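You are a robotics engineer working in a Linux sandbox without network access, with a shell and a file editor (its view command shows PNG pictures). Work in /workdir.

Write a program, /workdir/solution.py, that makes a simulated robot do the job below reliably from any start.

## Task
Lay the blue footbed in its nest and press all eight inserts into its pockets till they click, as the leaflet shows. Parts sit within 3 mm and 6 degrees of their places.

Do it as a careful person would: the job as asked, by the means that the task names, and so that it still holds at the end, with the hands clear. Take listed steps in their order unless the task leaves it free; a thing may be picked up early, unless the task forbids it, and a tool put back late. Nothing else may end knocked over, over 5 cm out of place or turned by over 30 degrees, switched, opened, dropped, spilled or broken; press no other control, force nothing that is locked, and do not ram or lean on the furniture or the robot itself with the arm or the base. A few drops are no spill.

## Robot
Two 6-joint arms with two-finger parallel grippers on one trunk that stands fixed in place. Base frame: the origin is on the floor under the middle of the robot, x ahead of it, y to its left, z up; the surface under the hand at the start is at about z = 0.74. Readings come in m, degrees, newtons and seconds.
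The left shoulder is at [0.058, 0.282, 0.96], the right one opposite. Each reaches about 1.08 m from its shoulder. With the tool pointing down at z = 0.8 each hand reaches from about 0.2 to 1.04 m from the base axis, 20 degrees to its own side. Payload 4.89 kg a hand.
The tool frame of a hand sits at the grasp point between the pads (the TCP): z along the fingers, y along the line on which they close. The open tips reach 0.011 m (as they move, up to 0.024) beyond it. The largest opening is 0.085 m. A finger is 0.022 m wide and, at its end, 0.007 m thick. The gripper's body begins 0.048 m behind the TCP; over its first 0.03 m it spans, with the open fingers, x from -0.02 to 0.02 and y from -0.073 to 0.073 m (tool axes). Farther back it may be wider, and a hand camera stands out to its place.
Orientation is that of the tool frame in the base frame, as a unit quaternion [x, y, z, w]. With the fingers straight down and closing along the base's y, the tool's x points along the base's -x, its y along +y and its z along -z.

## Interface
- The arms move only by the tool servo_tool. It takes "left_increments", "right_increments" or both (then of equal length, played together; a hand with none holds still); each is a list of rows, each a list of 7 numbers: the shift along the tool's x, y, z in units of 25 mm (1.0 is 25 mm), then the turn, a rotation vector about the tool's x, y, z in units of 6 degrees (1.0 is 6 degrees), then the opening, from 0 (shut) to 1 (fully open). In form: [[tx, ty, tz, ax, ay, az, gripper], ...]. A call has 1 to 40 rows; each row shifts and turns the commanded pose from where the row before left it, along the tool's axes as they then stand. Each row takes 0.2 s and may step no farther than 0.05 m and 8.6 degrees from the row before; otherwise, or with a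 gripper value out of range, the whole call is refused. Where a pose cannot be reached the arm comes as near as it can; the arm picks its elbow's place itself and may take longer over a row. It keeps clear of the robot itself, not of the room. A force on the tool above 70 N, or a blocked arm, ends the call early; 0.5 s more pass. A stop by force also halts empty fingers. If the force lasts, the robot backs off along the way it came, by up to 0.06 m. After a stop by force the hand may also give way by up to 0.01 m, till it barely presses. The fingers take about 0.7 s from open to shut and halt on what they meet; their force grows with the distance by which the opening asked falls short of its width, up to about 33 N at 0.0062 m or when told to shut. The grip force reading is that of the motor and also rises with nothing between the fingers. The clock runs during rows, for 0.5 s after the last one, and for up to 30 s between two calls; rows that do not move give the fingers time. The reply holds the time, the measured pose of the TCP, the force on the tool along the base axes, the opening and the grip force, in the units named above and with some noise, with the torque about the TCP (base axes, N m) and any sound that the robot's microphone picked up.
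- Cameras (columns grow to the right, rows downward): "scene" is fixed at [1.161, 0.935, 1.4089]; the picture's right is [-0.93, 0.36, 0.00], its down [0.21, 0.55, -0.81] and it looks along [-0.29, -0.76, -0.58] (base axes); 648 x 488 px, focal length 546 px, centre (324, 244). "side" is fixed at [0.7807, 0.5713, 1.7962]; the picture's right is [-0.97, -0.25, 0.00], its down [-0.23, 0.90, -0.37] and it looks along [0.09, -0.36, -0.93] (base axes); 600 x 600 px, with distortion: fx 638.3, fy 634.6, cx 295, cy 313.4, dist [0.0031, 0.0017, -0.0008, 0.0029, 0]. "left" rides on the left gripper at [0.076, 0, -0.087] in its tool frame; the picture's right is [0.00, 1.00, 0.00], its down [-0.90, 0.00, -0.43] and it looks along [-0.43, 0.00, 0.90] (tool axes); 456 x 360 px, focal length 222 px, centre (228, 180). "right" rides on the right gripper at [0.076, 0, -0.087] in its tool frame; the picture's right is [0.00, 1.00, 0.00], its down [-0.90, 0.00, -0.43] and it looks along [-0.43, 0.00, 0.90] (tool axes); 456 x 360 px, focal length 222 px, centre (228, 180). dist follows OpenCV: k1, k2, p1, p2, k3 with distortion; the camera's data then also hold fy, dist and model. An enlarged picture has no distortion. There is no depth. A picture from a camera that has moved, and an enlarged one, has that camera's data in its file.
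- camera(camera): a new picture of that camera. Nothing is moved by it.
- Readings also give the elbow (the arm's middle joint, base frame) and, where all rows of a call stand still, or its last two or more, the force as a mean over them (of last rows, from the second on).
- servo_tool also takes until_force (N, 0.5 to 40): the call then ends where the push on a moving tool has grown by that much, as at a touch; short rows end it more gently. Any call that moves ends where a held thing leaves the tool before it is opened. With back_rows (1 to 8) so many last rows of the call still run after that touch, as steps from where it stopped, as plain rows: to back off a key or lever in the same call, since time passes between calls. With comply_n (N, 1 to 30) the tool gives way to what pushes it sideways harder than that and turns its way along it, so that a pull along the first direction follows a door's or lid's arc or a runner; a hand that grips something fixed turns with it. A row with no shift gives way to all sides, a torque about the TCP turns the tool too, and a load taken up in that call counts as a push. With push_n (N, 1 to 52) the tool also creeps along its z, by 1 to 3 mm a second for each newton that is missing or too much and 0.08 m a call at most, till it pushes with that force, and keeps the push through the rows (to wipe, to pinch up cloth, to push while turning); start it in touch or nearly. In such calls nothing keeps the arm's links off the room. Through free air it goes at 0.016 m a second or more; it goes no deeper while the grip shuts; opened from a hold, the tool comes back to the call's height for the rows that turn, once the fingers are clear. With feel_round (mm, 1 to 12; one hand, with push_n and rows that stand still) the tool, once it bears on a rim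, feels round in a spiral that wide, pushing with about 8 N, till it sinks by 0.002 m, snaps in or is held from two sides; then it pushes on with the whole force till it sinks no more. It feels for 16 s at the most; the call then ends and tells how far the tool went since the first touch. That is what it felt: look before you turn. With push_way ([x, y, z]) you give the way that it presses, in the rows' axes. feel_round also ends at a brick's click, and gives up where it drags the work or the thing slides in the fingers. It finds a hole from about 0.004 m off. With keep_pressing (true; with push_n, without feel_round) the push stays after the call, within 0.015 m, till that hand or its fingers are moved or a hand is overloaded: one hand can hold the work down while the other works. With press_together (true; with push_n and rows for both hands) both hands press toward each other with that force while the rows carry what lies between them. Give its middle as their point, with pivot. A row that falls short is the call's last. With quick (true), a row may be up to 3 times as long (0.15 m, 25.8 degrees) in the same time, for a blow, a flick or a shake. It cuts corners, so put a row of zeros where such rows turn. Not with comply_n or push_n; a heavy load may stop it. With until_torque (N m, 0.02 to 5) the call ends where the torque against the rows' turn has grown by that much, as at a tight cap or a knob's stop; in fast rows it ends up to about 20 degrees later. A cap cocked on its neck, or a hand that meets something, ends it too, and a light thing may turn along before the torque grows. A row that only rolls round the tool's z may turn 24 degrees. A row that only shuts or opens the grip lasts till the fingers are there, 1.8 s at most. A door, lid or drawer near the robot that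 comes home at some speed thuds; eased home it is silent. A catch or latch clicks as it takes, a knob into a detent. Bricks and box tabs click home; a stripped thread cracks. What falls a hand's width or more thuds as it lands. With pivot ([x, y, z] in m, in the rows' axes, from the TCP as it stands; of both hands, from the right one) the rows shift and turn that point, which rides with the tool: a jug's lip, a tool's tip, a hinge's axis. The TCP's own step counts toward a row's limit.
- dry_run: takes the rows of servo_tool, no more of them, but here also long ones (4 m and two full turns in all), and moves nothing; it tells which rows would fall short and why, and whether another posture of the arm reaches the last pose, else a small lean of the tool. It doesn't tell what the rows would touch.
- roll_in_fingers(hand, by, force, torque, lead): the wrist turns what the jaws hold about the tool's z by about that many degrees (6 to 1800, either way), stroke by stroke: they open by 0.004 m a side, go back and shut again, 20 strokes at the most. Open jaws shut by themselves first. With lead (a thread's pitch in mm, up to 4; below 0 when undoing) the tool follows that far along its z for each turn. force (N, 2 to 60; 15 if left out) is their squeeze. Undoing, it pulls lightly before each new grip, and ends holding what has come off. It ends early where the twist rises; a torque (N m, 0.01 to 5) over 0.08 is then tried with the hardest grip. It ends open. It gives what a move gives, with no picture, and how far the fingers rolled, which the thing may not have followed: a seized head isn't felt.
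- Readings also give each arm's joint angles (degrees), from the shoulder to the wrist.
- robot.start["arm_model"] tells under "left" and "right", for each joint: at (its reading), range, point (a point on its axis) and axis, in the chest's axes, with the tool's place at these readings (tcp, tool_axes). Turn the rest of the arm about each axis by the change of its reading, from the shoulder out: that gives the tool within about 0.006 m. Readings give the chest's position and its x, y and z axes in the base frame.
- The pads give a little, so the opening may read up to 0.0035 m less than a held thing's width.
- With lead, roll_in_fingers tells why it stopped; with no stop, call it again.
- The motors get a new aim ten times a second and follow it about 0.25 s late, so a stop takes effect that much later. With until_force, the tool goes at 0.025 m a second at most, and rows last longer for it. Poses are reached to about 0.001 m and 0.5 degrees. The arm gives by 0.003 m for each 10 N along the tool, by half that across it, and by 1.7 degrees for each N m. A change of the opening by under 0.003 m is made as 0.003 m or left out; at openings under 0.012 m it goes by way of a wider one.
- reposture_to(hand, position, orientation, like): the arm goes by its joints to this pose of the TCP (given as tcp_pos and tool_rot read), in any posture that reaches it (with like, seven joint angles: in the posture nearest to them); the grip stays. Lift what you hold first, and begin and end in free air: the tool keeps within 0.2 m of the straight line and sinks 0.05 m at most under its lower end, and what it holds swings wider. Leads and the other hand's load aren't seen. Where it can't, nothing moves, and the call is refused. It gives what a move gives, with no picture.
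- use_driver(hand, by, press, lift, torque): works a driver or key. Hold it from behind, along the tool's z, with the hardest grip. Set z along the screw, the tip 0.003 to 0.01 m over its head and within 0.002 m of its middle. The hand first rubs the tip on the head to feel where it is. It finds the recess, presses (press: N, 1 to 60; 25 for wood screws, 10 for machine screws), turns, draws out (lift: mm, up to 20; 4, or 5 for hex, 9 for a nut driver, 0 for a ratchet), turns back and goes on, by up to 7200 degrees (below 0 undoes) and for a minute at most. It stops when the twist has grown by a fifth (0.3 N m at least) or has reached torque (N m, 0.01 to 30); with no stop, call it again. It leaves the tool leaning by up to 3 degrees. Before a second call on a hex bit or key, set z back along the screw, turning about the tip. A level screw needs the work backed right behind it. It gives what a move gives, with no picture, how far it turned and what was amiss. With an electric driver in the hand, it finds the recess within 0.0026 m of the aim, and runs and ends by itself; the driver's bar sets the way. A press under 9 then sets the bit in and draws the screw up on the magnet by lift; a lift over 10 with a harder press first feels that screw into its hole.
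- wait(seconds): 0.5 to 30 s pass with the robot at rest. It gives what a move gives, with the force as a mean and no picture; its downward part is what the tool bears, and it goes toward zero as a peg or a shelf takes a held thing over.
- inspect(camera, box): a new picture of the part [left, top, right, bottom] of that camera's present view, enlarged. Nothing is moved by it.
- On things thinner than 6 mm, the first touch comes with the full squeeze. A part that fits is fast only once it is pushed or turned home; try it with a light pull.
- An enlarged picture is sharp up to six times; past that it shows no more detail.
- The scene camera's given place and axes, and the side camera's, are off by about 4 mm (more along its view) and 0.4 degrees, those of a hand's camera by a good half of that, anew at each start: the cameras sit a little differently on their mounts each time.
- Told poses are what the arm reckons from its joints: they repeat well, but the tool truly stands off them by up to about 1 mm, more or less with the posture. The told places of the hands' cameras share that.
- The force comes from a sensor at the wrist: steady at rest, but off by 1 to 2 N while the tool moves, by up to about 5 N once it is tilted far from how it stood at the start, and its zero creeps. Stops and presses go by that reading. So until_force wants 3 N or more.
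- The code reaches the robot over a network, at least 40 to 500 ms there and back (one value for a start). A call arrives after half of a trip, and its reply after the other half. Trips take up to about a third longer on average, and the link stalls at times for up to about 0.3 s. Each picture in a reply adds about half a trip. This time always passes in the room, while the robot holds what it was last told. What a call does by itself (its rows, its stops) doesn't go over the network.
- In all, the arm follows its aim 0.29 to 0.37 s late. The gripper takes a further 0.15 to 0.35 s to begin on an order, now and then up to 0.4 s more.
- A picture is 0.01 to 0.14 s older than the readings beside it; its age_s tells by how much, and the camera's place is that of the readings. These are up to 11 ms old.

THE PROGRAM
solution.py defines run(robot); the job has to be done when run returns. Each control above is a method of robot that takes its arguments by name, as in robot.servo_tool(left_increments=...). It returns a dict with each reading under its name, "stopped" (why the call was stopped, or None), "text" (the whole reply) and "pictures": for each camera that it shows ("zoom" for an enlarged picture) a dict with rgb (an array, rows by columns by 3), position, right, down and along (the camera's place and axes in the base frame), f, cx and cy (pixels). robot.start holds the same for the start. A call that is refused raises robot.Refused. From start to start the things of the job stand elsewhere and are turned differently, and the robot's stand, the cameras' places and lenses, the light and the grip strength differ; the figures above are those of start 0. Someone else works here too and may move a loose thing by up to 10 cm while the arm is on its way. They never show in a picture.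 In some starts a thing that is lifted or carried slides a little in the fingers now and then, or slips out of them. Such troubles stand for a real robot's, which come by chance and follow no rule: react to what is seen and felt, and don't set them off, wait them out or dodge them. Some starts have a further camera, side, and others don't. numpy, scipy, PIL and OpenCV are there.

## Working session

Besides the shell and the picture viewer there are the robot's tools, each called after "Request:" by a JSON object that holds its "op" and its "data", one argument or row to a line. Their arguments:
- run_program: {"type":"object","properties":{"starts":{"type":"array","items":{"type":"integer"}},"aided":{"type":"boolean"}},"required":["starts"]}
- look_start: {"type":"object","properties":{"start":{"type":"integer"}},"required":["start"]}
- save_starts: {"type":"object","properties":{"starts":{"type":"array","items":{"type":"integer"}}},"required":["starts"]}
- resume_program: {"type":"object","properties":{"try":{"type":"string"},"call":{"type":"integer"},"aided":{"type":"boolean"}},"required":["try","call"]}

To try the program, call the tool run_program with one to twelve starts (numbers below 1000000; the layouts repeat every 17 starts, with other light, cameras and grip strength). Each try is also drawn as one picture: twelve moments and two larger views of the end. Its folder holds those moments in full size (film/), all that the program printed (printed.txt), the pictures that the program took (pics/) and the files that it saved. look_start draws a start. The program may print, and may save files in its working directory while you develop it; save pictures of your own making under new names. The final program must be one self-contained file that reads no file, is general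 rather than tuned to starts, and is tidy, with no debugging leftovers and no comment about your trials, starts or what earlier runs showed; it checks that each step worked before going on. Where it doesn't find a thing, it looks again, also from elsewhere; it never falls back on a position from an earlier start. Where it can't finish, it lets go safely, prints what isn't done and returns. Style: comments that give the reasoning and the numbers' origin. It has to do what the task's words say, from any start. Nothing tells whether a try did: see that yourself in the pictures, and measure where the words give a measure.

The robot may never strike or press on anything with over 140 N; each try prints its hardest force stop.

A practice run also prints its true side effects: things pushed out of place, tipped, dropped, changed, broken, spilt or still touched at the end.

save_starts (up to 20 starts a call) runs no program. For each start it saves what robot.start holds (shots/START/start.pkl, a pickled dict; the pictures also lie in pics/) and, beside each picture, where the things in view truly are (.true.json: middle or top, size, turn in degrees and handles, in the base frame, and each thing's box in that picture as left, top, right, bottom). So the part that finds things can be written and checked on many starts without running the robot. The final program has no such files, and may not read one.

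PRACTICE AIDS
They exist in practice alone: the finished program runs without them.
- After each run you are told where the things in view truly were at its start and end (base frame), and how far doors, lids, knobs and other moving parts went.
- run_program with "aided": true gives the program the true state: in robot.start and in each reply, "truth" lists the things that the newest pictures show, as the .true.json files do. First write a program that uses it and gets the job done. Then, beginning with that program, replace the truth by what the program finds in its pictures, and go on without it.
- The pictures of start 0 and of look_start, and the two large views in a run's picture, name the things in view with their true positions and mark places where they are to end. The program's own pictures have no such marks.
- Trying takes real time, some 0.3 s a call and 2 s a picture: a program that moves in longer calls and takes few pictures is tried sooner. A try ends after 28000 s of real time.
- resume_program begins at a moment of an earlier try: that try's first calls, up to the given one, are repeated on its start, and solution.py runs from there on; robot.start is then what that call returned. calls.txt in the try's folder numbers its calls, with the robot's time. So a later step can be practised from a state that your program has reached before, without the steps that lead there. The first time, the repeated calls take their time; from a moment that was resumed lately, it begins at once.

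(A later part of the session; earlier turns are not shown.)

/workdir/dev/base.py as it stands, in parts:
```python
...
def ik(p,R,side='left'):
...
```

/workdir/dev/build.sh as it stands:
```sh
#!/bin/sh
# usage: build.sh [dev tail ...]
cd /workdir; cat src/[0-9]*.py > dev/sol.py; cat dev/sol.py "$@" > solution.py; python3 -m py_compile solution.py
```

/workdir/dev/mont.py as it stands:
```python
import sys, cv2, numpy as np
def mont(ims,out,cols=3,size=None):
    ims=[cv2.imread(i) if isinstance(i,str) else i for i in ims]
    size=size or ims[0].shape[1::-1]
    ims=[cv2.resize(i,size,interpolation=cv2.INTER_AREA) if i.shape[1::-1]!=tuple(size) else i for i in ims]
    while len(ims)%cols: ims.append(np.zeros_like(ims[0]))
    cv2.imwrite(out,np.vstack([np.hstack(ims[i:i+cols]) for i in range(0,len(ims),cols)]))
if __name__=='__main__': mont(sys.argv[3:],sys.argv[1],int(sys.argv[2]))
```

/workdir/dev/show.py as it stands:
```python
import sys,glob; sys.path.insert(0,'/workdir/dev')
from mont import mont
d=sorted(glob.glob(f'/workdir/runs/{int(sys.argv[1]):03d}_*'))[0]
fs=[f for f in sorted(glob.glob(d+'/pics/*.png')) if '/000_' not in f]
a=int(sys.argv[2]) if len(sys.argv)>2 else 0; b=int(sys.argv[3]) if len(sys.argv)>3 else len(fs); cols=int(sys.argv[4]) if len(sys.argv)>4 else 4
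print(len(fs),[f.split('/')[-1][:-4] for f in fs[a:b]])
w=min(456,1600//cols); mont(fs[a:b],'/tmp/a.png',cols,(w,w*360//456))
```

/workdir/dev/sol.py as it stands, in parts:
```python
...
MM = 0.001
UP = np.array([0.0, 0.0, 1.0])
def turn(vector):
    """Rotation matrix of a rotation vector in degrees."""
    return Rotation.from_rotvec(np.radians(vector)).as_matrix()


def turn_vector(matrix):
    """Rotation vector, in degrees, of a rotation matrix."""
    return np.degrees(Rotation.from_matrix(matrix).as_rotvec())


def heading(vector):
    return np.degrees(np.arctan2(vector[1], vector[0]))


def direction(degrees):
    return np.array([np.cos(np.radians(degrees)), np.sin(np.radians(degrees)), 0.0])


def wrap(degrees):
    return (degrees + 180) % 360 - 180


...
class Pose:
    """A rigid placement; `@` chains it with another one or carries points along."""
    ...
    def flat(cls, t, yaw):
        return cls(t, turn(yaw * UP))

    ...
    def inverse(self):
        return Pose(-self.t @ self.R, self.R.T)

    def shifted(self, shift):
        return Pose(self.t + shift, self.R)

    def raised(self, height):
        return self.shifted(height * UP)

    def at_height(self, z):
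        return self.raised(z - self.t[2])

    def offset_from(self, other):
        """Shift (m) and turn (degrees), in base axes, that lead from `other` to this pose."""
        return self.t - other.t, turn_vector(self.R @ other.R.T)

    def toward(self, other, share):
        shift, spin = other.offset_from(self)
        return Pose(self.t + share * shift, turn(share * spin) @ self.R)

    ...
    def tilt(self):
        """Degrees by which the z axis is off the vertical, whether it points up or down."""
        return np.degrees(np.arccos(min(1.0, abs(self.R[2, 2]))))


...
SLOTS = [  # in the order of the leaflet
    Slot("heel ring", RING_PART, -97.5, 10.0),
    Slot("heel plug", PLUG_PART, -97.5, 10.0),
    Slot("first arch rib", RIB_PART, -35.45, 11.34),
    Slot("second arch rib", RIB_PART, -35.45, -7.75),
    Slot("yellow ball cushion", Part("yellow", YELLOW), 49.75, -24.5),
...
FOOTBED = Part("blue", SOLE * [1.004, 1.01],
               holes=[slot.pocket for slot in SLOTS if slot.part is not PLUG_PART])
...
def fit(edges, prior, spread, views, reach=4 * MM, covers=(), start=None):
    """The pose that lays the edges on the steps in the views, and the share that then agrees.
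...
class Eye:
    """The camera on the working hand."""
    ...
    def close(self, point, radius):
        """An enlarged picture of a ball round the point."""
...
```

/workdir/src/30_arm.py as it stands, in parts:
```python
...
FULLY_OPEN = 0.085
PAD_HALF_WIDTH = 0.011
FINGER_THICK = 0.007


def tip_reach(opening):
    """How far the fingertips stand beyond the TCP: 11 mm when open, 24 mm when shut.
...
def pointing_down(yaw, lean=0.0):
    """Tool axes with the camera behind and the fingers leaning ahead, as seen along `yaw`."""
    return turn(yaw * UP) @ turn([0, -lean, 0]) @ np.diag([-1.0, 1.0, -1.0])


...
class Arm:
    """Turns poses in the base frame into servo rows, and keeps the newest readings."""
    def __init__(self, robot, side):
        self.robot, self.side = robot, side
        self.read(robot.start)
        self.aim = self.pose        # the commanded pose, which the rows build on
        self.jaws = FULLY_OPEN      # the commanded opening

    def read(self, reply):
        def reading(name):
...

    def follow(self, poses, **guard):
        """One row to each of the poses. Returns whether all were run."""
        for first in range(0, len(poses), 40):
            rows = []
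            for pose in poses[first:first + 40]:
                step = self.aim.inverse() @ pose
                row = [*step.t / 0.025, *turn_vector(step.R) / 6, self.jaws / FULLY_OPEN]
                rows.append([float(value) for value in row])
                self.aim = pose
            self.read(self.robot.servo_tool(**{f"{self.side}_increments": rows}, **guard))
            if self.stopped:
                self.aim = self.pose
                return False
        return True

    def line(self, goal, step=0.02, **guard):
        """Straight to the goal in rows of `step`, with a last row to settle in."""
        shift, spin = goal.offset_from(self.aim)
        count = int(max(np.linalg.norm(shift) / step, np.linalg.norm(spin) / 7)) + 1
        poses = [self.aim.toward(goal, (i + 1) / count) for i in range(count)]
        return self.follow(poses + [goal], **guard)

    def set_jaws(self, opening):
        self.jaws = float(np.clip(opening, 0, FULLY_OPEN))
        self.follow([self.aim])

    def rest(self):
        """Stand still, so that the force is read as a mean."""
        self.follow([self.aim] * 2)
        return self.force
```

Request:
{"op": "run_program", "data": {
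  "starts": [0],
  "aided": true
}}

```text
start 0: the program ran to its end; ended at 126 s after 77 calls; force stops 0; side effects: none; picture: runs/009_start0/film.png
truly, at the start (base frame, m): footbed nest middle [0.911, 0.235, 0.751], turned 100.0 degrees; blue footbed middle [1.124, 0.406, 0.76], turned -48.0 degrees; heel ring middle [0.7, 0.003, 0.752], turned -135.0 degrees; arch rib middle [0.731, 0.082, 0.752], turned 52.0 degrees; arch rib middle [0.658, 0.043, 0.752], turned -138.0 degrees; green ball cushion middle [0.826, -0.107, 0.752], turned -70.0 degrees; yellow ball cushion middle [0.812, 0.013, 0.752], turned -141.0 degrees; purple toe cushion middle [0.751, -0.048, 0.752], turned -130.0 degrees; pink toe cushion middle [0.863, -0.038, 0.752], turned -144.0 degrees; heel plug middle [0.815, 0.09, 0.746], turned 1.0 degrees; yellow cloth middle [0.656, -0.202, 0.756], its own corners [[0.622, -0.174, 0.759], [0.561, -0.271, 0.741], [0.658, -0.136, 0.751], [0.731, -0.177, 0.745]], 23% lying open; cushion board middle [0.766, -0.002, 0.744], turned -135.0 degrees
truly, at the end (base frame, m): footbed nest middle [0.911, 0.235, 0.751], turned 100.0 degrees; blue footbed middle [0.913, 0.235, 0.756], turned 100.0 degrees; heel ring middle [0.7, 0.003, 0.752], turned -135.0 degrees; arch rib middle [0.731, 0.082, 0.752], turned 52.0 degrees; arch rib middle [0.658, 0.043, 0.752], turned -138.0 degrees; green ball cushion middle [0.826, -0.107, 0.752], turned -70.0 degrees; yellow ball cushion middle [0.812, 0.013, 0.752], turned -141.0 degrees; purple toe cushion middle [0.751, -0.048, 0.752], turned -130.0 degrees; pink toe cushion middle [0.863, -0.038, 0.752], turned -144.0 degrees; heel plug middle [0.815, 0.09, 0.746], turned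 1.0 degrees; cushion board middle [0.766, -0.002, 0.744], turned -135.0 degrees; yellow cloth middle [0.656, -0.202, 0.756], its own corners [[0.622, -0.174, 0.759], [0.561, -0.271, 0.741], [0.658, -0.136, 0.751], [0.731, -0.177, 0.745]], 23% lying open; bearing board middle [0.614, -0.034, 0.479], turned -135.0 degrees
0.] [0. 0. 0.] F [-0.12  0.02  0.46] op 0.0 None []
top t 44.9 p [911.9 235.6 784.5] err [ 0.9  0.6 -0.2] [-0.1  0.3 -0.2] F [ 0.1 -0.1 -0.1] op 0.0 None []
touch t 46.9 p [912.  235.4 776.2] err [0. 0. 0.] [0. 0. 0.] F [ 0.1 -0.1  0.6] op 0.0 stopped in row 7 (left hand): the force on the tool changed by as much as was asked; the commanded pose now lies on the row's line, as far along as the tool got []
rest t 48.0 p [912.  235.4 776.2] err [0. 0. 0.] [0. 0. 0.] F [0.25 0.11 0.21] op 0.0 None []
top t 49.0 p [910.1 234.8 784.3] err [-0.9 -0.2 -0.4] [ 0.2 -0.3  0.3] F [ 0.1 -0.1 -0.2] op 0.0 None []
[0.91193986 0.23471081 0.7525    ] 99.94880979072845 9.529731798616917e-05 [-1.31368001  0.60239117 -3.0114376 ] [-0.08903171 -0.04120453 -0.03174241]
bed [1.12608507 0.40568081 0.76461244] -48.93409553763556 0.13378628246111202 0.8603055470547689
at rim t 56.6 p [1062.8  516.5  787.9] err [-2.   1.2  1.4] [ 0.2 -0.2  0.3] F [ 0.5 -0.2 -0.2] op 0.03 None []
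shut t 58.1 p [1062.7  516.5  787.8] err [-2.1  1.2  1.3] [ 0.2 -0.2  0.3] F [ 0.35 -0.01 -0.21] op 0.014 None []
lifted t 59.9 p [1062.7  516.3  808.3] err [-2.1  1.   1.8] [ 0.2 -0.2  0.3] F [ 0.4 -0.1 -1.4] op 0.0113 None []
held [-4.51633601  2.00148394 -1.68867202] -49.156834342294 6.548374297895209 0.3645843155125374
laid t 69.9 p [593.7 469.2 768.6] err [-1.1 -0.6 -0.4] [-0.3 -0.4  0.3] F [0.8 0.8 1.5] op 0.0113 None []
[0.65953952 0.35957901 0.74658593]
bed [0.6597807  0.36208353 0.74860055] -46.703332252982534 0.20887541668918297 0.8591293036703327
at waist t 79.2 p [644.9 375.4 757.1] err [-1.1 -1.2 -0.6] [0.2 0.  0.2] F [ 0.  -0.1 -0.1] op 0.085 None []
shut t 81.7 p [645.2 375.3 760.5] err [-0.8 -1.3  2.8] [ 0.2 -0.5 -0. ] F [-1.16 -0.51  4.96] op 0.0566 None []
lifted t 83.7 p [644.6 375.9 791.7] err [-1.4 -0.7 -1. ] [ 0.2 -0.5 -0. ] F [ 0.2  0.  -0.6] op 0.0542 None []
held [ 2.55214898  2.26537889 -0.15993365] -46.362796423806245 4.373796303158837 0.34551258793028866
held [-0.58931633 -0.41792738  6.71550742] 101.35046924933157 2.2450872816201777 0.257169786884808
laid t 92.0 p [920.5 215.6 774. ] err [0. 0. 0.] [0. 0. 0.] F [0.2 0.3 1.1] op 0.055 stopped in row 7 (left hand): the force on the tool changed by as much as was asked; the commanded pose now lies on the row's line, as far along as the tool got []
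[0.91143012 0.23392068 0.76873954]
bed [0.91411638 0.2333536  0.76063729] 99.98424300950684 0.3281109406800241 0.6433880307804473 nest [0.91193986 0.23471081 0.7525    ] 99.94880979072845
```

```bash
cd /workdir; cut -c1-260 runs/009_start0/printed.txt | head -40; python3 dev/show.py 9 0 16 4
```

```text
above t 17.1 p [910.8 234.5 785.1] err [-0.2 -0.5  0.4] [0.2 0.  0.2] F [-0.23 -0.09  0.2 ] op 0.0 None []
touch t 20.3 p [910.7 234.8 776.1] err [0. 0. 0.] [0. 0. 0.] F [-0.1 -0.2  1.2] op 0.0 stopped in row 13 (left hand): the force on the tool changed by as much as was asked; the commanded pose now lies on the row's line, as far along as the tool got []
time: 20.3
left_tcp_pos: [0.9107, 0.2348, 0.7761]
left_tool_rot: [-0.002, 1.0, 0.002, -0.001]
left_wrist_force: [-0.1, -0.2, 1.2]
left_ft_torque: [0.0, 0.0, 0.04]
left_opening: 0.0
left_grip_force: 27.1
left_joint angles: [3.5, 65.5, 0.0, 41.9, 107.4, 90.2, 3.7]
left_elbow: [0.446, 0.389, 1.1359]
right_tcp_pos: [0.3599, -0.3592, 1.0797]
right_tool_rot: [0.0, 1.0, 0.0, 0.0]
right_wrist_force: [0.3, 0.2, 0.2]
right_ft_torque: [0.01, 0.04, 0.05]
right_opening: 0.085
right_grip_force: 0.0
right_joint angles: [-14.5, -30.7, 0.0, 121.2, 90.5, 90.0, -14.5]
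right_elbow: [-0.1482, -0.3589, 1.325]
left joints allow a turn about the tool's z of: [170.0, -170.0]
chest position: [-0.0, -0.0, 0.96]
chest axes: [[1.0, 0.0, 0.0], [0.0, 1.0, 0.0], [0.0, 0.0, 1.0]]
stopped in row 13 (left hand): the force on the tool changed by as much as was asked; the commanded pose now lies on the row's line, as far along as the tool got
rest t 21.4 p [910.8 234.8 776.1] err [0.1 0.  0. ] [ 0.  -0.1 -0. ] F [-0.04 -0.1   0.61] op 0.0 None []
rest t 22.4 p [910.8 234.8 776.1] err [0.1 0.  0. ] [ 0.  -0.1 -0. ] F [ 0.01 -0.15  0.54] op 0.0 None []
down t 24.6 p [910.8 234.8 776.1] err [0.1 0.  1. ] [ 0.  -0.1 -0. ] F [ 0.02 -0.05  3.03] op 0.0 None []
down t 26.8 p [910.8 234.8 776.1] err [0.1 0.  2.1] [ 0.  -0.1 -0. ] F [-0.62  0.08  4.9 ] op 0.0 None []
down t 28.9 p [910.8 234.8 776.1] err [0.1 0.  3.1] [ 0.  -0.1 -0. ] F [-1.17  0.19  6.68] op 0.0 None []
up t 31.1 p [910.8 234.8 776.1] err [0.1 0.  2.1] [ 0.  -0.1 -0. ] F [-0.6   0.12  5.  ] op 0.0 None []
up t 33.3 p [910.8 234.8 776.1] err [0.1 0.  1. ] [ 0.  -0.1 -0. ] F [-0.08  0.01  3.23] op 0.0 None []
up t 35.4 p [910.8 234.8 776.1] err [0.1 0.  0. ] [ 0.  -0.1 -0. ] F [ 0.03 -0.08  0.73] op 0.0 None []
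up t 37.6 p [911.  234.7 777.1] err [ 0.3 -0.1 -0. ] [ 0.  -0.1 -0. ] F [0.07 0.24 0.45] op 0.0 None []
up t 39.7 p [910.9 234.5 778.1] err [ 0.2 -0.3 -0.1] [ 0.  -0.1 -0. ] F [0.19 0.02 0.01] op 0.0 None []
top t 40.8 p [910.8 234.8 784.6] err [-0.2 -0.2 -0.1] [-0.3 -0.2 -0.2] F [-0.1 -0.2 -0.3] op 0.0 None []
touch t 42.8 p [910.5 234.9 776.1] err [0. 0. 0.] [0. 0. 0.] F [-0.1  0.   0.7] op 0.0 stopped in row 7 (left hand): the force on the tool changed by as much as was asked; the commanded pose now lies on the row's line, as far along as the tool got []
rest t 43.8 p [910.5 234.9 776.1] err [0. 0. 0.] [0. 0. 0.] F [-0.12  0.02  0.46] op 0.0 None []
top t 44.9 p [911.9 235.6 784.5] err [ 0.9  0.6 -0.2] [-0.1  0.3 -0.2] F [ 0.1 -0.1 -0.1] op 0.0 None []
touch t 46.9 p [912.  235.4 776.2] err [0. 0. 0.] [0. 0. 0.] F [ 0.1 -0.1  0.6] op 0.0 stopped in row 7 (left hand): the force on the tool changed by as much as was asked; the commanded pose now lies on the row's line, as far along as the tool got []
rest t 48.0 p [912.  235.4 776.2] err [0. 0. 0.] [0. 0. 0.] F [0.25 0.11 0.21] op 0.0 None []
top t 49.0 p [910.1 234.8 784.3] err [-0.9 -0.2 -0.4] [ 0.2 -0.3  0.3] F [ 0.1 -0.1 -0.2] op 0.0 None []
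16 ['004_left', '006_left', '009_left', '046_left', '053_left', '062_left', '069_left', '072_left', '079_zoom', '082_zoom', '084_zoom', '087_zoom', '089_zoom', '092_zoom', '094_zoom', '097_zoom']
```

View /tmp/a.png

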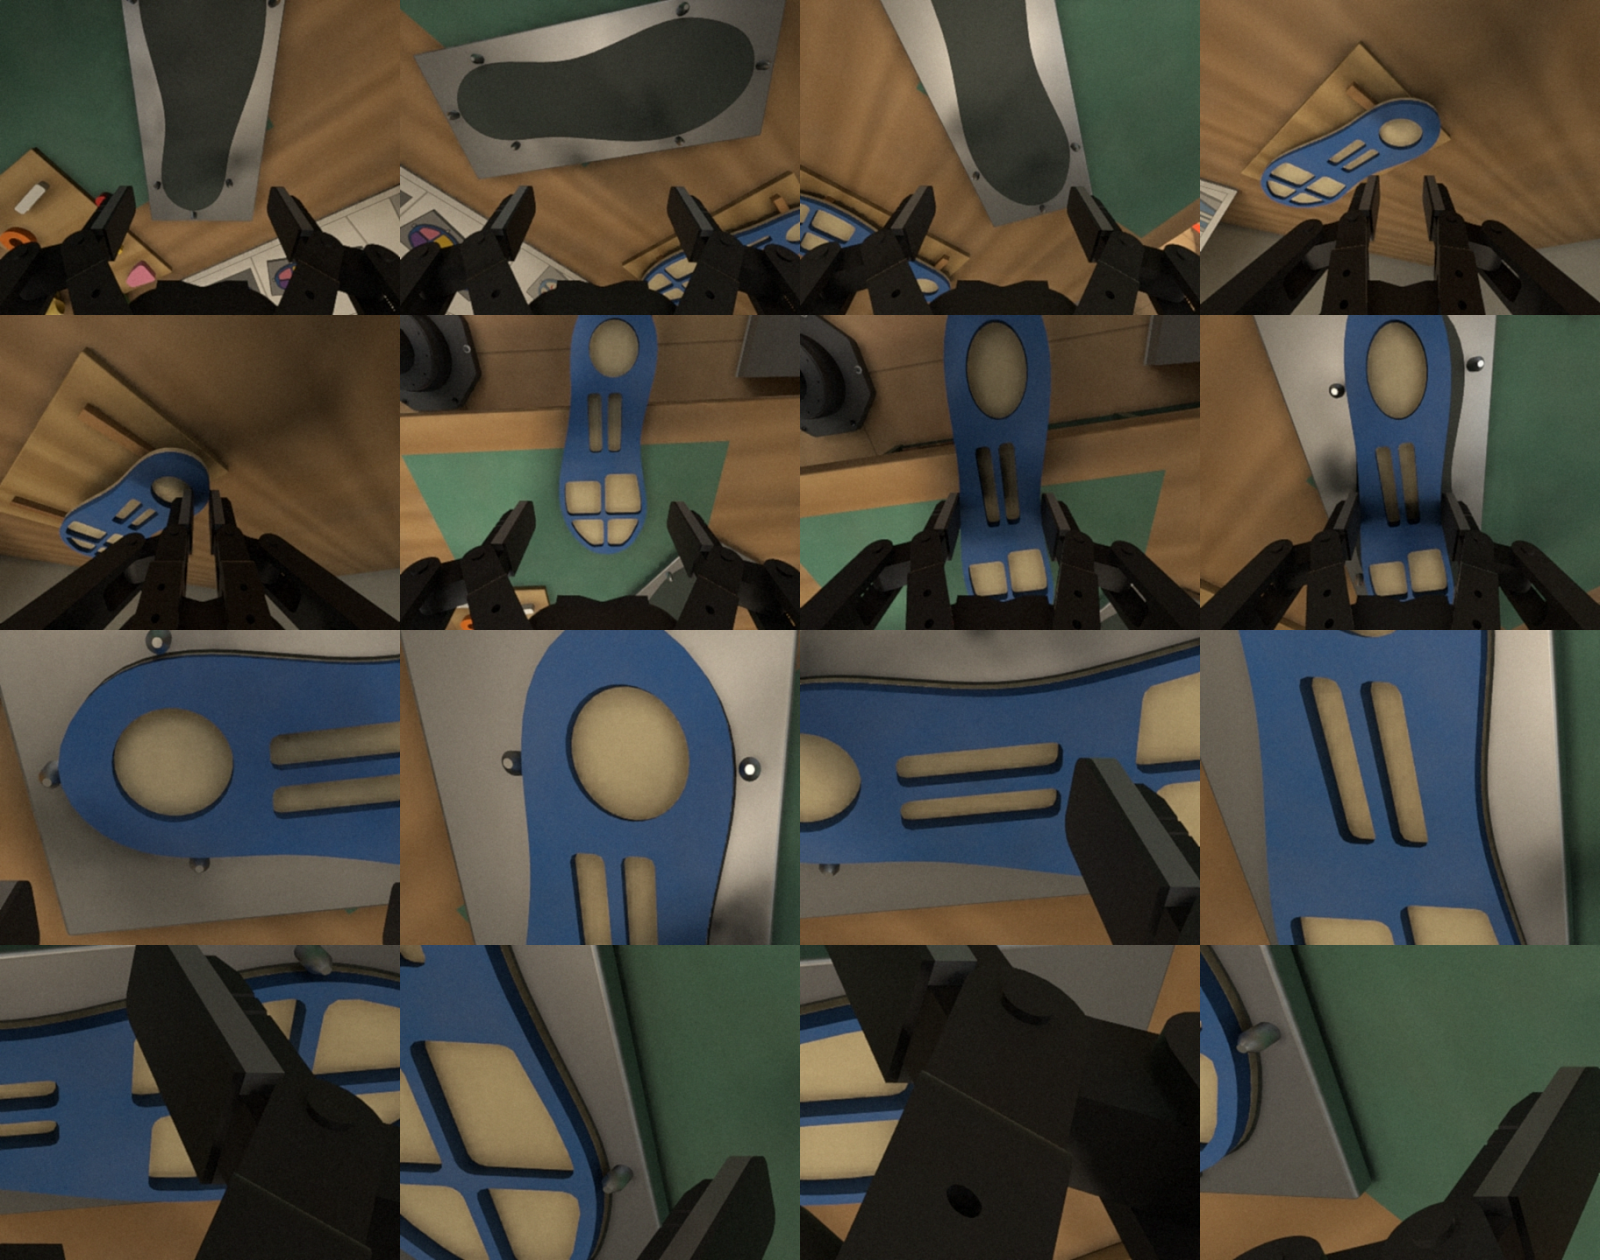

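```bash
cd /workdir; python3 - <<'E'
import cv2,pickle
ims=[cv2.resize(cv2.imread(f'runs/009_start0/pics/{n}_left.png'),None,fx=1.8,fy=1.8,interpolation=cv2.INTER_CUBIC) for n in ('053','069')]
import numpy as np
cv2.imwrite('/tmp/a.png',np.clip(np.hstack(ims)*1.5,0,255).astype('uint8'))
s=pickle.load(open('shots/0/start.pkl','rb')); print([ (j['at'],j['range']) for j in s['arm_model']['left']['joints']] if 'joints' in s['arm_model']['left'] else s['arm_model']['left'])
E
tail -22 runs/009_start0/calls.txt | cut -c1-200; ls runs/009_start0/film
```

```text
{'at': [0.8, 1.36, 0.0, 109.48, 110.9, 89.92, 0.71], 'range': [[-170.0, 170.0], [-95.0, 112.0], [0.0, 0.0], [2.0, 164.0], [-66.0, 273.0], [-170.0, 170.0], [-175.0, 175.0]], 'point': [[0.06, 0.42, 0.0], [0.0581, 0.282, 0.0], [0.0581, 0.282, 0.0], [0.07, 0.4129, 0.4249], [0.4363, 0.4077, 0.2854], [0.4345, 0.2808, 0.2854], [0.5346, 0.2792, 0.1855]], 'axis': [[0.0, 0.0, -1.0], [0.014, 0.9999, 0.0], [0.0, 0.0, 0.0], [0.014, 0.9999, 0.0], [-0.014, -0.9999, 0.0], [0.9999, -0.014, 0.001], [-0.001, 0.0014, 1.0]], 'slides': [False, False, False, False, False, False, False], 'tcp': [0.5348, 0.279, 0.0435], 'tool_axes': [[-1.0, 0.0016, -0.001], [0.0016, 1.0, -0.0014], [0.001, -0.0014, -1.0]]}
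56 88.9 s servo_tool
57 89.0 s camera
58 90.1 s servo_tool
59 92.0 s servo_tool
60 93.5 s servo_tool
61 95.1 s servo_tool
62 98.6 s servo_tool
63 98.7 s inspect
64 102.6 s servo_tool
65 102.6 s inspect
66 106.5 s servo_tool
67 106.6 s inspect
68 110.5 s servo_tool
69 110.6 s inspect
70 114.5 s servo_tool
71 114.5 s inspect
72 118.4 s servo_tool
73 118.5 s inspect
74 122.4 s servo_tool
75 122.5 s inspect
76 126.4 s servo_tool
77 126.4 s inspect
00_0s.png
01_13s.png
02_26s.png
03_36s.png
04_48s.png
05_60s.png
06_66s.png
07_77s.png
08_89s.png
09_103s.png
10_118s.png
11_126s.png
```

View /tmp/a.png

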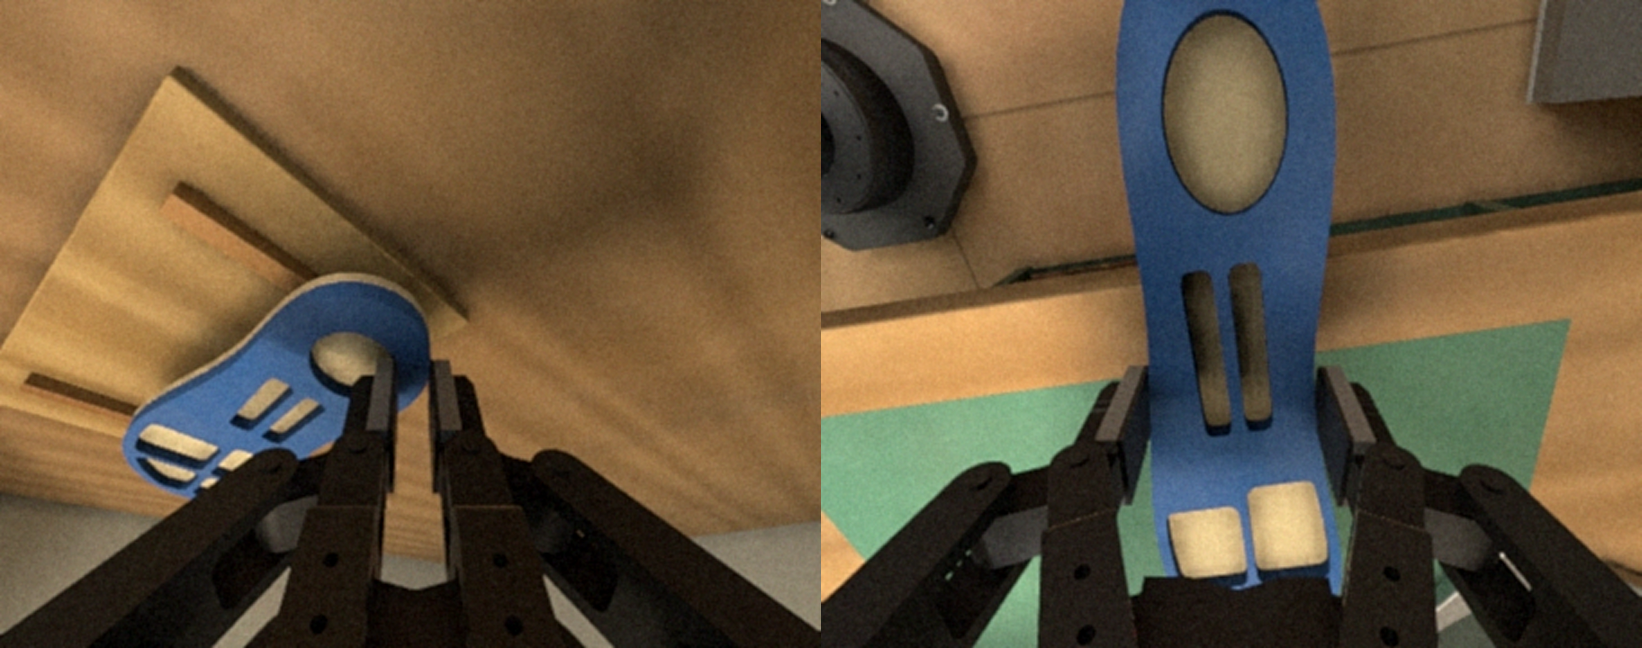

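```bash
cd /workdir; python3 - <<'E'
import re
p='src/30_arm.py'; s=open(p).read()
s=s.replace('''        self.jaws = FULLY_OPEN      # the commanded opening
''','''        self.jaws = FULLY_OPEN      # the commanded opening
        self.base = np.add(robot.start["chest position"], robot.start["arm_model"][side]["point"][0])
''')
old=s[s.index('    def follow('):s.index('    def line(')]
new='''    def posture(self, pose):
        """For the left arm: how far the wrist is from the shoulder, and the last joint's angle.

        From the arm's model: the tool is 242 mm long, the wrist 100 mm, and the tool's axis
        passes 134 mm beside the plane of the two long links.
        """
        wrist = pose.t - 0.242 * pose.R[:, 2] - self.base
        swing = heading(wrist) + np.degrees(np.arcsin(0.1341 / max(np.hypot(*wrist[:2]), 0.1341)))
        link = np.cross(direction(swing + 90), pose.R[:, 2])
        link /= np.linalg.norm(link)
        wrist += 0.1 * link
        return np.hypot(wrist @ direction(swing), wrist[2]), heading(link @ pose.R)

    def reaches(self, pose):
        stretch, roll = self.posture(pose)
        return stretch < MOST_STRETCH and abs(roll) < MOST_ROLL

    def follow(self, poses, **guard):
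        """One row to each of the poses. Returns whether all were run."""
        for first in range(0, len(poses), 40):
            path = [self.aim] + poses[first:first + 40]
            steps = [before.inverse() @ after for before, after in zip(path, path[1:])]
            rows = [[*step.t / 0.025, *turn_vector(step.R) / 6, self.jaws / FULLY_OPEN] for step in steps]
            rows = {f"{self.side}_increments": np.array(rows).tolist()}
            self.read(self.robot.servo_tool(**rows, **guard))
            if self.stopped:
                # The commanded pose stays on the path, as far along as the tool got.
                passed = [before.toward(after, share) for before, after in zip(path, path[1:])
                          for share in np.linspace(0, 1, 11)]
                self.aim = min(passed, key=lambda pose: np.linalg.norm(pose.t - self.pose.t))
                return False
            self.aim = path[-1]
        return True

'''
s=s.replace(old,new)
s=s.replace('''FINGER_THICK = 0.007
''','''FINGER_THICK = 0.007
MOST_STRETCH = 0.811    # the two long links measure 0.817 m together
MOST_ROLL = 170         # the last joint ends at 175 degrees
''')
open(p,'w').write(s)
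E
cat > dev/m2.py <<'E'

import pickle
LOG=[]
def run(robot):
    arm=Arm.__new__(Arm); arm.robot=robot; arm.side='left'; arm.read(robot.start); arm.aim=arm.pose; arm.jaws=0.085; arm.base=np.array([0.06,0.42,0.96])
    robot.start=dict(robot.start,pictures=robot.camera(camera='left')['pictures']); eye=Eye(arm)
    eye.mount=Pose(np.array([-1.3137,0.6024,-3.0114])*1e-3,turn([-0.089,-0.0412,-0.0317]))
    def show(tag):
        s,r=arm.pose.offset_from(arm.aim); L=arm.reply['text'].split('\n')
        print(tag,'z %.1f'%(arm.pose.t[2]*1e3),'err',(s*1e3).round(1),r.round(1),'F',arm.force,'op',arm.opening,arm.reply['left_grip_force'],[l[:90] for l in L if not l.startswith(('left','right','chest','time'))])
    def keep(v,tag): LOG.append((tag,v.__dict__|dict(tone=None))); return v
    def go(p):
        assert arm.reaches(p),(p.t,arm.posture(p))
        arm.line(p,0.04)
        s,r=arm.pose.offset_from(arm.aim)
        if np.linalg.norm(s)>0.0012 or np.linalg.norm(r)>.6: print('resync',s,r); arm.aim=arm.pose; arm.line(p,0.04)
        arm.aim=arm.aim.toward(arm.pose,0.3)
    bed=Pose.flat([0.9141,0.2334,0.761],100); vs=[]
    for x in (-0.09,-0.03,0.045,0.1):
        for yaw,lean in ((-110,0),(-10,15),(80,0)):
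            c=bed@[x,0,0]; p=Pose(c+direction(yaw)*0.06+0.075*UP,pointing_down(yaw,lean))
            while not arm.reaches(p): p=p.shifted([-0.005,0,0])
            go(p); vs.append(keep(eye.close(c,0.055),'inbed'))
    bed,sh=fit(FOOTBED.edges,bed,(0.01,0.002,1,5),vs,2*MM); print('bed',bed.t,bed.yaw,bed.tilt,sh)
    jobs=[(0,[0.7,0.003,0.757],0,None,0.0408),(1,[0.815,0.09,0.752],0,None,0.018),(2,[0.731,0.082,0.757],52,90,0.0558),(4,[0.812,0.013,0.757],-141,90,0.0458)]
    for i,c,yaw,rel,w in jobs:
        slot=SLOTS[i]; part=slot.part; pose=Pose.flat(c,yaw); print('==',slot.name)
        ty=-20 if rel is None else wrap((yaw+rel+90)%180-90)
        arm.jaws=min(0.085,w+0.014); vs=[]
        go(arm.aim.at_height(0.83))
        for d in (0.06,0.0):
            go(Pose(pose.t+direction(ty)*d+(0.05+d/2)*UP,pointing_down(ty))); vs.append(keep(eye.close(pose.t,part.radius+0.012),'look'))
        pose,sh=fit(part.edges,pose,(0.01,0.003,5,10 if part.twins else .01),vs); print('part',pose.t.round(4),round(pose.yaw,1),pose.tilt.round(2),sh.round(2))
        pose=Pose.flat(pose.t,pose.yaw)
        if rel is not None: ty=wrap((pose.yaw+rel+90)%180-90)
        g=Pose(pose.t+(tip_reach(w-0.003)-0.0045)*UP,pointing_down(ty))
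        go(g.raised(0.015)); arm.line(g,0.004,until_force=4); show('down')
        for sq in (0.003,0.006,w if i==0 else 0.009):
            arm.set_jaws(w-sq); arm.rest(); show('shut %.0f'%(sq*1e3)); keep(eye.close(pose.t,part.radius+0.012),'shut')
        arm.set_jaws(w-0.005); show('relax')
        held=arm.pose.inverse()@pose
        go(g.raised(0.035)); v=keep(eye.close((arm.pose@held).t,part.radius+0.012),'held')
        p2,sh=fit(part.edges,arm.pose@held,(0.002,0.001,2,3 if part.twins else .01),[v],3*MM); s,r=p2.offset_from(arm.pose@held); print('in hand',(s@arm.pose.R*1e3).round(2),r.round(2),sh.round(2))
        held=arm.pose.inverse()@Pose.flat(p2.t,p2.yaw)
        tgt=bed@slot.place
        opts=[tgt@Pose.flat([0,0,0],a)@held.inverse() for a in (part.twins or range(0,360,10))]
        lay=min(opts,key=lambda p:abs(arm.posture(p)[1]))
        go(lay.at_height(arm.aim.t[2])); go(lay.raised(0.016)); keep(eye.close(tgt.t,0.05),'hover')
        go(lay.raised(0.007)); show('rim'); 
        arm.line(lay.raised(0.002),0.001,until_force=3); show('in'); print('   top above home %.1f'%(((arm.pose@held).t[2]-tgt.t[2])*1e3)); keep(eye.close(tgt.t,0.05),'in')
        arm.set_jaws(w+0.005); show('open'); arm.line(lay.raised(0.03)); v=keep(eye.close(tgt.t,0.04),'released')
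        p2,sh=fit(part.edges,(lay@held).raised(0.001),(0.002,0.003,2,3 if part.twins else .01),[v],3*MM); s,r=p2.offset_from(lay@held); print('released',(s*1e3).round(2),r.round(2),sh.round(2))
        o=0.024 if i==0 else 0; arm.set_jaws(o)
        top=Pose(tgt.t+tip_reach(o)*UP,lay.R); go(top.raised(0.012)); arm.line(top.raised(-0.002),0.002,until_force=3); show('touch %.1f'%(top.t[2]*1e3))
        for k in range(10):
            arm.line(arm.aim.raised(-0.002),0.003); show('  push')
            if arm.force[2]>36 or 'click' in arm.reply['text']: break
        go(top.raised(0.03)); v=keep(eye.close(tgt.t,0.04),'pressed')
        p2,sh=fit(part.edges,(lay@held),(0.002,0.003,2,3 if part.twins else .01),[v],3*MM); s,r=p2.offset_from(lay@held); print('pressed',(s*1e3).round(2),r.round(2),sh.round(2))
    def plain(d): return {k:((v.t,v.R) if isinstance(v,Pose) else v) for k,v in d.items()}
    pickle.dump([(t,plain(d)) for t,d in LOG],open('log.pkl','wb'))
E
dev/build.sh dev/m2.py; cd dev; python3 -c "
from sol import *
import base
a=Arm.__new__(Arm); a.base=np.array([0.06,0.42,0.96])
for y,l in ((0,0),(50,10),(-120,5)):
    p=Pose([0.85,0.25,0.85],pointing_down(y,l)); print(a.posture(p),base.ik(p.t,p.R))"
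```

```text
(np.float64(0.7092709343519222), np.float64(2.591964262100008)) (np.float64(0.7092709343519222), array([ 2.59196426, 59.56693786,  2.59196426]))
(np.float64(0.6885893070205639), np.float64(54.64776930043282)) (np.float64(0.6885893070205639), array([ 5.06063981, 65.18014665, 54.6477693 ]))
(np.float64(0.7166604248071629), np.float64(-118.83262854748841)) (np.float64(0.7166604248071629), array([   1.25956289,   57.44188682, -118.83262855]))
```

Request:
{"op": "resume_program", "data": {
  "try": "009_start0",
  "call": 61,
  "aided": true
}}

```text
start 0: the program ran to its end; ended at 333 s after 208 calls; force stops 0; side effects: none; picture: runs/010_start0/film.png
truly, at the start (base frame, m): footbed nest middle [0.911, 0.235, 0.751], turned 100.0 degrees; blue footbed middle [1.124, 0.406, 0.76], turned -48.0 degrees; heel ring middle [0.7, 0.003, 0.752], turned -135.0 degrees; arch rib middle [0.731, 0.082, 0.752], turned 52.0 degrees; arch rib middle [0.658, 0.043, 0.752], turned -138.0 degrees; green ball cushion middle [0.826, -0.107, 0.752], turned -70.0 degrees; yellow ball cushion middle [0.812, 0.013, 0.752], turned -141.0 degrees; purple toe cushion middle [0.751, -0.048, 0.752], turned -130.0 degrees; pink toe cushion middle [0.863, -0.038, 0.752], turned -144.0 degrees; heel plug middle [0.815, 0.09, 0.746], turned 1.0 degrees; yellow cloth middle [0.656, -0.202, 0.756], its own corners [[0.622, -0.174, 0.759], [0.561, -0.271, 0.741], [0.658, -0.136, 0.751], [0.731, -0.177, 0.745]], 23% lying open; cushion board middle [0.766, -0.002, 0.744], turned -135.0 degrees
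truly, at the end (base frame, m): footbed nest middle [0.911, 0.235, 0.751], turned 100.0 degrees; blue footbed middle [0.913, 0.235, 0.756], turned 100.0 degrees; heel ring middle [0.92, 0.136, 0.76], turned -124.0 degrees; arch rib middle [0.907, 0.197, 0.76], turned 100.0 degrees; arch rib middle [0.658, 0.043, 0.752], turned -138.0 degrees; green ball cushion middle [0.826, -0.107, 0.752], turned -70.0 degrees; yellow ball cushion middle [0.927, 0.287, 0.76], turned 100.0 degrees; purple toe cushion middle [0.751, -0.048, 0.752], turned -130.0 degrees; pink toe cushion middle [0.863, -0.038, 0.752], turned -144.0 degrees; heel plug middle [0.92, 0.136, 0.761], turned 6.0 degrees; footbed board middle [1.124, 0.406, 0.748], turned -138.0 degrees; footbed leaflet middle [1.133, 0.012, 0.873], turned -135.0 degrees; cushion board middle [0.766, -0.002, 0.744], turned -135.0 degrees
 push z 787.8 err [ 0.   0.3 12.4] [0.  0.1 0.3] F [-6.4  1.5 23.4] op 0.0 23.0 []
  push z 787.8 err [ 0.   0.3 14.4] [ 0.  -0.   0.3] F [-7.6  1.8 27. ] op 0.0 22.9 []
  push z 787.8 err [ 0.   0.3 16.4] [ 0.  -0.   0.3] F [-8.5  2.1 30.4] op 0.0 22.8 []
  push z 787.8 err [ 0.   0.3 18.4] [ 0.  -0.   0.3] F [-9.7  2.2 33.9] op 0.0 22.8 []
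pressed [ 0.03 -0.79 -0.08] [ 0.17 -0.66 -0.92] 0.98
== yellow ball cushion
part [0.8127 0.012  0.7566] -141.5 0.68 0.87
down z 774.1 err [ 0.4 -0.5 -0.3] [-0.  -0.1  0.1] F [-0.1 -0.1  0.8] op 0.0601 0.1 []
shut 3 z 774.3 err [ 0.4 -0.4 -0.1] [-0.  -0.1  0.1] F [0.03 0.   1.04] op 0.0452 7.5 []
shut 6 z 774.4 err [ 0.4 -0.4  0. ] [-0.  -0.1  0.1] F [ 0.06 -0.01  1.01] op 0.0449 18.3 []
shut 9 z 774.5 err [ 0.4 -0.4  0.1] [-0.  -0.1  0.1] F [0.05 0.04 1.07] op 0.0445 30.6 []
relax z 774.4 err [ 0.4 -0.4  0. ] [-0.  -0.1  0.1] F [0.03 0.01 0.86] op 0.0449 15.3 []
in hand [-0.97  0.39  1.32] [-1.54 -0.53 -0.07] 0.66
rim z 790.3 err [-0.1 -0.7  0. ] [ 0.  -0.1 -0. ] F [0.1 0.2 0.5] op 0.046 19.2 []
in z 787.3 err [0.4 0.4 0. ] [ 0.  -0.1 -0. ] F [-0.5  0.1  1.3] op 0.046 19.2 ['stopped in row 6 (left hand): the force on the tool changed by as much as was asked; the c']
   top above home 4.0
open z 787.3 err [0.4 0.5 0. ] [ 0.  -0.1 -0. ] F [-0.24 -0.01  0.82] op 0.0511 0.1 []
released [2.94 0.83 4.33] [5.02 3.67 1.95] 0.83
touch 788.4 z 793.2 err [ 0.3 -0.3 -0.1] [ 0. -0. -0.] F [-0.4  0.   1.4] op 0.0 20.0 ['stopped in row 6 (left hand): the force on the tool changed by as much as was asked; the c']
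  push z 793.1 err [ 0.3 -0.3  1.8] [ 0.  -0.1 -0. ] F [-0.9  0.   4. ] op 0.0 22.7 []
  push z 792.9 err [ 0.3 -0.4  3.6] [ 0.1 -0.2 -0. ] F [-2.6  0.2  7.7] op 0.0 23.2 []
  push z 792.8 err [ 0.3 -0.4  5.5] [ 0.2 -0.3 -0. ] F [-4.1  0.5 11.1] op 0.0 23.2 []
  push z 792.7 err [ 0.4 -0.4  7.4] [ 0.1 -0.4 -0. ] F [-6.2 -1.2 14.6] op 0.0 22.7 []
  push z 792.4 err [-0.  -0.7  9.1] [ 0.2 -0.5  0.1] F [-6.2  0.5 16.2] op 0.0 23.2 []
  push z 792.3 err [-0.  -0.7 11. ] [ 0.1 -0.5  0.1] F [-8.3 -0.8 19.9] op 0.0 23.1 []
  push z 792.2 err [-0.  -0.7 12.9] [ 0.1 -0.5  0.1] F [-9.4 -1.1 23. ] op 0.0 23.3 []
  push z 792.0 err [-0.2 -0.7 14.7] [ 0.1 -0.6  0.1] F [-12.   -0.8  26.4] op 0.0 22.6 []
  push z 788.0 err [ 0.4 -0.1 12.7] [ 0.  -0.1 -0. ] F [-6.4  0.7 23.8] op 0.0 23.2 ['heard: snap']
  push z 788.0 err [ 0.4 -0.1 14.7] [ 0.  -0.1 -0. ] F [-7.3  0.7 27.3] op 0.0 22.8 []
pressed [-0.04 -0.24  0.68] [ 0.12  0.33 -1.12] 0.96
```

```bash
cd /workdir; cut -c1-150 runs/010_start0/printed.txt | head -78; python3 dev/show.py 10 28 68 5
```

```text
resync [ 0.00549287  0.06681426 -0.0009    ] [-1.97860249e+00 -1.05274015e-02 -8.26223697e+01]
resync [-0.0738168   0.02195159 -0.0008    ] [-20.93740882   6.70909819 176.11857039]
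resync [0.02021176 0.02772579 0.        ] [ -0.20465416  -0.14330039 -81.93395807]
resync [-0.05909791 -0.01713688 -0.0003    ] [-22.38994879   5.44963071 176.67807212]
resync [0.02003538 0.01966521 0.0002    ] [  0.14200704  -0.20280707 -77.4527418 ]
resync [-0.0596743  -0.02529746  0.0002    ] [  22.84412967   -4.24063135 -176.00142056]
resync [-1.04047227e-02 -9.39048141e-02  1.00000000e-04] [-0.32912495  0.39223584 92.4322796 ]
resync [ 1.73860264e-02  2.77007819e-02 -1.00000000e-04] [ -0.30170799  -0.21125821 -73.43648309]
resync [-0.06202365 -0.01726188 -0.0002    ] [  22.47575563   -3.16743556 -171.95664206]
resync [-1.36540729e-02 -8.53692405e-02 -1.00000000e-04] [-0.38432965  0.86100924 97.13390975]
bed [0.91312758 0.23402289 0.76122842] 100.25063129084762 0.37389327762449664 0.5832164006814639
== heel ring
resync [-0.001   0.0013 -0.0001] [-0.15263589 -0.20578652  0.07696667]
part [0.7013 0.002  0.7572] -0.0 0.51 0.78
down z 775.6 err [-0.1 -0.7 -0. ] [-0.1  0.1 -0.3] F [0.  0.  0.3] op 0.0554 0.1 []
shut 3 z 775.9 err [-0.1 -0.6  0.3] [-0.1  0.1 -0.3] F [ 0.03 -0.08  0.21] op 0.0394 2.4 []
shut 6 z 776.1 err [-0.1 -0.6  0.5] [-0.1  0.1 -0.3] F [ 0.03 -0.09  0.21] op 0.0374 11.0 []
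shut 41 z 776.6 err [ 0.3 -0.3  1. ] [ 0.   0.1 -0.3] F [ 0.04 -0.11  0.44] op 0.0343 30.4 []
relax z 776.4 err [ 0.1 -0.5  0.8] [-0.1  0.2 -0.3] F [0.18 0.   0.43] op 0.0378 8.4 []
in hand [-1.8  -0.2   2.17] [-0.32 -2.59  0.  ] 0.74
rim z 792.9 err [ 0.2  0.2 -0. ] [-0.1 -0.1 -0.2] F [ 0.1 -0.1  0. ] op 0.0398 13.9 []
in z 789.0 err [ 0.1 -0.1  1.1] [0.1 0.3 0.3] F [0.2 0.  2.8] op 0.0398 14.0 []
   top above home 3.1
open z 788.1 err [ 0.1 -0.2  0.2] [0.1 0.3 0.3] F [0.1  0.01 0.95] op 0.046 0.1 []
released [-0.27 -0.82  4.07] [ 5.98  9.86 -0.  ] 0.8
touch 788.7 z 793.0 err [ 0.1 -0.3  0.1] [0.1 0.4 0.2] F [ 0.  -0.1  1.6] op 0.0242 0.2 ['stopped in row 6 (left hand): the force on the tool changed 
  push z 792.9 err [ 0.1 -0.3  2. ] [0.1 0.3 0.2] F [0.1 0.1 3.4] op 0.0242 0.2 []
  push z 792.7 err [ 0.4 -0.3  3.8] [-0.   0.3  0.2] F [-0.3  0.3  6.9] op 0.0242 0.4 []
  push z 788.3 err [ 0.1 -0.4  1.4] [ 0.3 -0.3  0.2] F [0.2 0.1 2.5] op 0.0242 0.1 ['heard: snap']
  push z 788.2 err [ 0.1 -0.4  3.3] [ 0.3 -0.2  0.2] F [-0.4  0.4  5.9] op 0.0242 0.1 []
  push z 788.2 err [ 0.1 -0.4  5.3] [ 0.3 -0.3  0.2] F [-1.2  0.4  9.3] op 0.0242 0.0 []
  push z 788.2 err [ 0.2 -0.4  7.3] [ 0.3 -0.3  0.2] F [-1.8  0.6 12.6] op 0.0242 0.1 []
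  push z 788.1 err [ 0.2 -0.5  9.2] [ 0.3 -0.3  0.2] F [-3.   0.9 16. ] op 0.0242 0.9 []
  push z 788.1 err [ 0.2 -0.6 11.2] [ 0.3 -0.3  0.2] F [-3.9  1.  19.4] op 0.0246 0.7 []
  push z 788.1 err [ 0.2 -0.7 13.2] [ 0.4 -0.3  0.2] F [-4.7  1.1 22.7] op 0.0246 1.8 []
  push z 788.0 err [ 0.2 -0.8 15.1] [ 0.4 -0.3  0.2] F [-5.4  1.1 26.1] op 0.025 2.1 []
pressed [ 0.19 -0.74  0.02] [ 0.33  0.28 -0.  ] 0.84
== heel plug
part [0.8163 0.0892 0.7525] -0.0 0.75 0.75
down z 772.1 err [ 0.2  0.3 -0.4] [-0.  -0.1 -0.3] F [0.2 0.3 0.5] op 0.032 0.2 []
shut 3 z 772.5 err [0.1 0.2 0. ] [ 0.   0.  -0.3] F [0.18 0.36 0.34] op 0.0172 8.5 []
shut 6 z 772.5 err [0.2 0.2 0. ] [ 0.   0.  -0.3] F [0.09 0.27 0.35] op 0.0172 17.9 []
shut 9 z 772.5 err [0.1 0.2 0. ] [ 0.   0.  -0.3] F [0.18 0.29 0.29] op 0.0172 32.7 []
relax z 772.5 err [0.1 0.2 0. ] [ 0.   0.  -0.3] F [0.14 0.29 0.29] op 0.0172 14.7 []
in hand [0.15 0.72 0.3 ] [ 0.02 -0.85 -0.  ] 0.96
rim z 794.9 err [ 0.2 -0.4  0. ] [-0.1 -0.2 -0. ] F [ 0.  -0.5  0.6] op 0.0175 20.2 []
in z 790.0 err [ 0.1 -0.5  0.1] [ 0.2  0.2 -0.1] F [0.1 0.3 0.6] op 0.0175 20.1 []
   top above home 2.1
open z 790.0 err [ 0.1 -0.6  0.1] [ 0.1  0.2 -0.1] F [ 0.   -0.15  0.53] op 0.0226 0.1 []
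released [ 0.31 -1.18 -0.11] [0.36 0.27 0.  ] 0.94
touch 791.8 z 792.2 err [ 0.4 -0.1  0. ] [ 0.1  0.3 -0.1] F [-0.1 -0.1  1.4] op 0.0 22.9 ['stopped in row 8 (left hand): the force on the tool changed
  push z 792.1 err [ 0.4 -0.2  1.9] [ 0.1  0.2 -0.1] F [-0.6  0.1  3.7] op 0.0 23.2 []
  push z 792.0 err [ 0.6 -0.2  3.8] [ 0.1  0.2 -0.1] F [-1.   0.2  7.1] op 0.0 22.5 []
  push z 791.9 err [ 0.8 -0.3  5.7] [ 0.2  0.1 -0.1] F [-1.5  0.4 10.8] op 0.0 23.2 []
  push z 791.9 err [ 0.8 -0.3  7.7] [ 0.  -0.  -0.1] F [-0.4 -0.2 13.1] op 0.0 22.6 []
  push z 791.0 err [ 0.6 -0.   8.8] [ 0.2  0.1 -0.1] F [-3.1  0.8 16. ] op 0.0 23.0 ['heard: snap']
  push z 790.9 err [ 0.7 -0.  10.7] [ 0.2  0.1 -0.1] F [-3.8  1.1 19.5] op 0.0 22.6 []
  push z 790.9 err [ 0.8 -0.  12.7] [ 0.2  0.1 -0.1] F [-4.8  1.4 23. ] op 0.0 23.0 []
  push z 790.9 err [ 0.9 -0.  14.7] [ 0.2  0.1 -0.1] F [-5.4  1.5 26.4] op 0.0 23.3 []
  push z 790.9 err [ 0.8 -0.  16.7] [ 0.1 -0.  -0.1] F [-3.8  0.7 28.6] op 0.0 22.9 []
  push z 790.8 err [ 0.9 -0.  18.6] [ 0.1 -0.  -0.1] F [-7.3  1.9 32.9] op 0.0 23.1 []
pressed [ 0.59 -0.89 -0.89] [0.56 0.52 0.  ] 0.94
== first arch rib
part [0.7326 0.0812 0.7561] 52.1 2.62 0.91
down z 772.5 err [-0.7 -0.2  0.3] [0.  0.1 0. ] F [0.  0.4 0.8] op 0.0694 0.0 []
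shut 3 z 772.5 err [-0.7 -0.2  0.3] [0.  0.1 0. ] F [0.11 0.21 0.72] op 0.055 8.5 []
shut 6 z 772.7 err [-0.7 -0.2  0.5] [0.  0.1 0. ] F [0.13 0.27 0.76] op 0.0542 19.2 []
shut 9 z 772.8 err [-0.7 -0.2  0.6] [0.  0.1 0. ] F [0.05 0.22 1.1 ] op 0.0538 31.0 []
relax z 772.5 err [-0.7 -0.3  0.3] [ 0.1 -0.   0. ] F [-0.12  0.26  2.37] op 0.055 12.9 []
in hand [-0.61  0.6   0.08] [ 0.79 -0.05  0.97] 0.83
rim z 788.0 err [ 0.2 -0.2  0.2] [ 0.   0.1 -0.2] F [0.2 0.  0.6] op 0.055 13.0 []
in z 782.9 err [0.5 0.1 0.1] [0.  0.2 0.3] F [0.  1.  0.6] op 0.0562 19.9 []
   top above home 2.1
open z 783.0 err [ 0.5 -0.   0.2] [0.  0.2 0.3] F [0.07 0.36 0.43] op 0.0612 0.0 []
released [ 0.01 -1.18  1.32] [-0.33 -0.13 -1.13] 0.99
touch 788.6 z 789.4 err [-0.2  0.2  0. ] [0.  0.2 0.3] F [ 0.2 -0.1  1.1] op 0.0 24.6 ['stopped in row 9 (left hand): the force on the tool changed by
  push z 789.3 err [-0.1  0.1  1.9] [0.  0.2 0.3] F [-0.5  0.1  4.1] op 0.0 23.1 []
  push z 789.2 err [0.1 0.1 3.8] [0.1 0.1 0.3] F [-1.4  0.2  7.7] op 0.0 23.0 []
53 ['189_zoom', '193_zoom', '196_zoom', '199_zoom', '216_zoom', '219_zoom', '221_zoom', '226_zoom', '230_zoom', '233_zoom', '236_zoom', '239_zoom', '242_zoom', '246_zoom', '262_zoom', '265_zoom', '267_zoom', '272_zoom', '276_zoom', '279_zoom', '282_zoom', '285_zoom', '288_zoom', '292_zoom', '308_zoom']
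```

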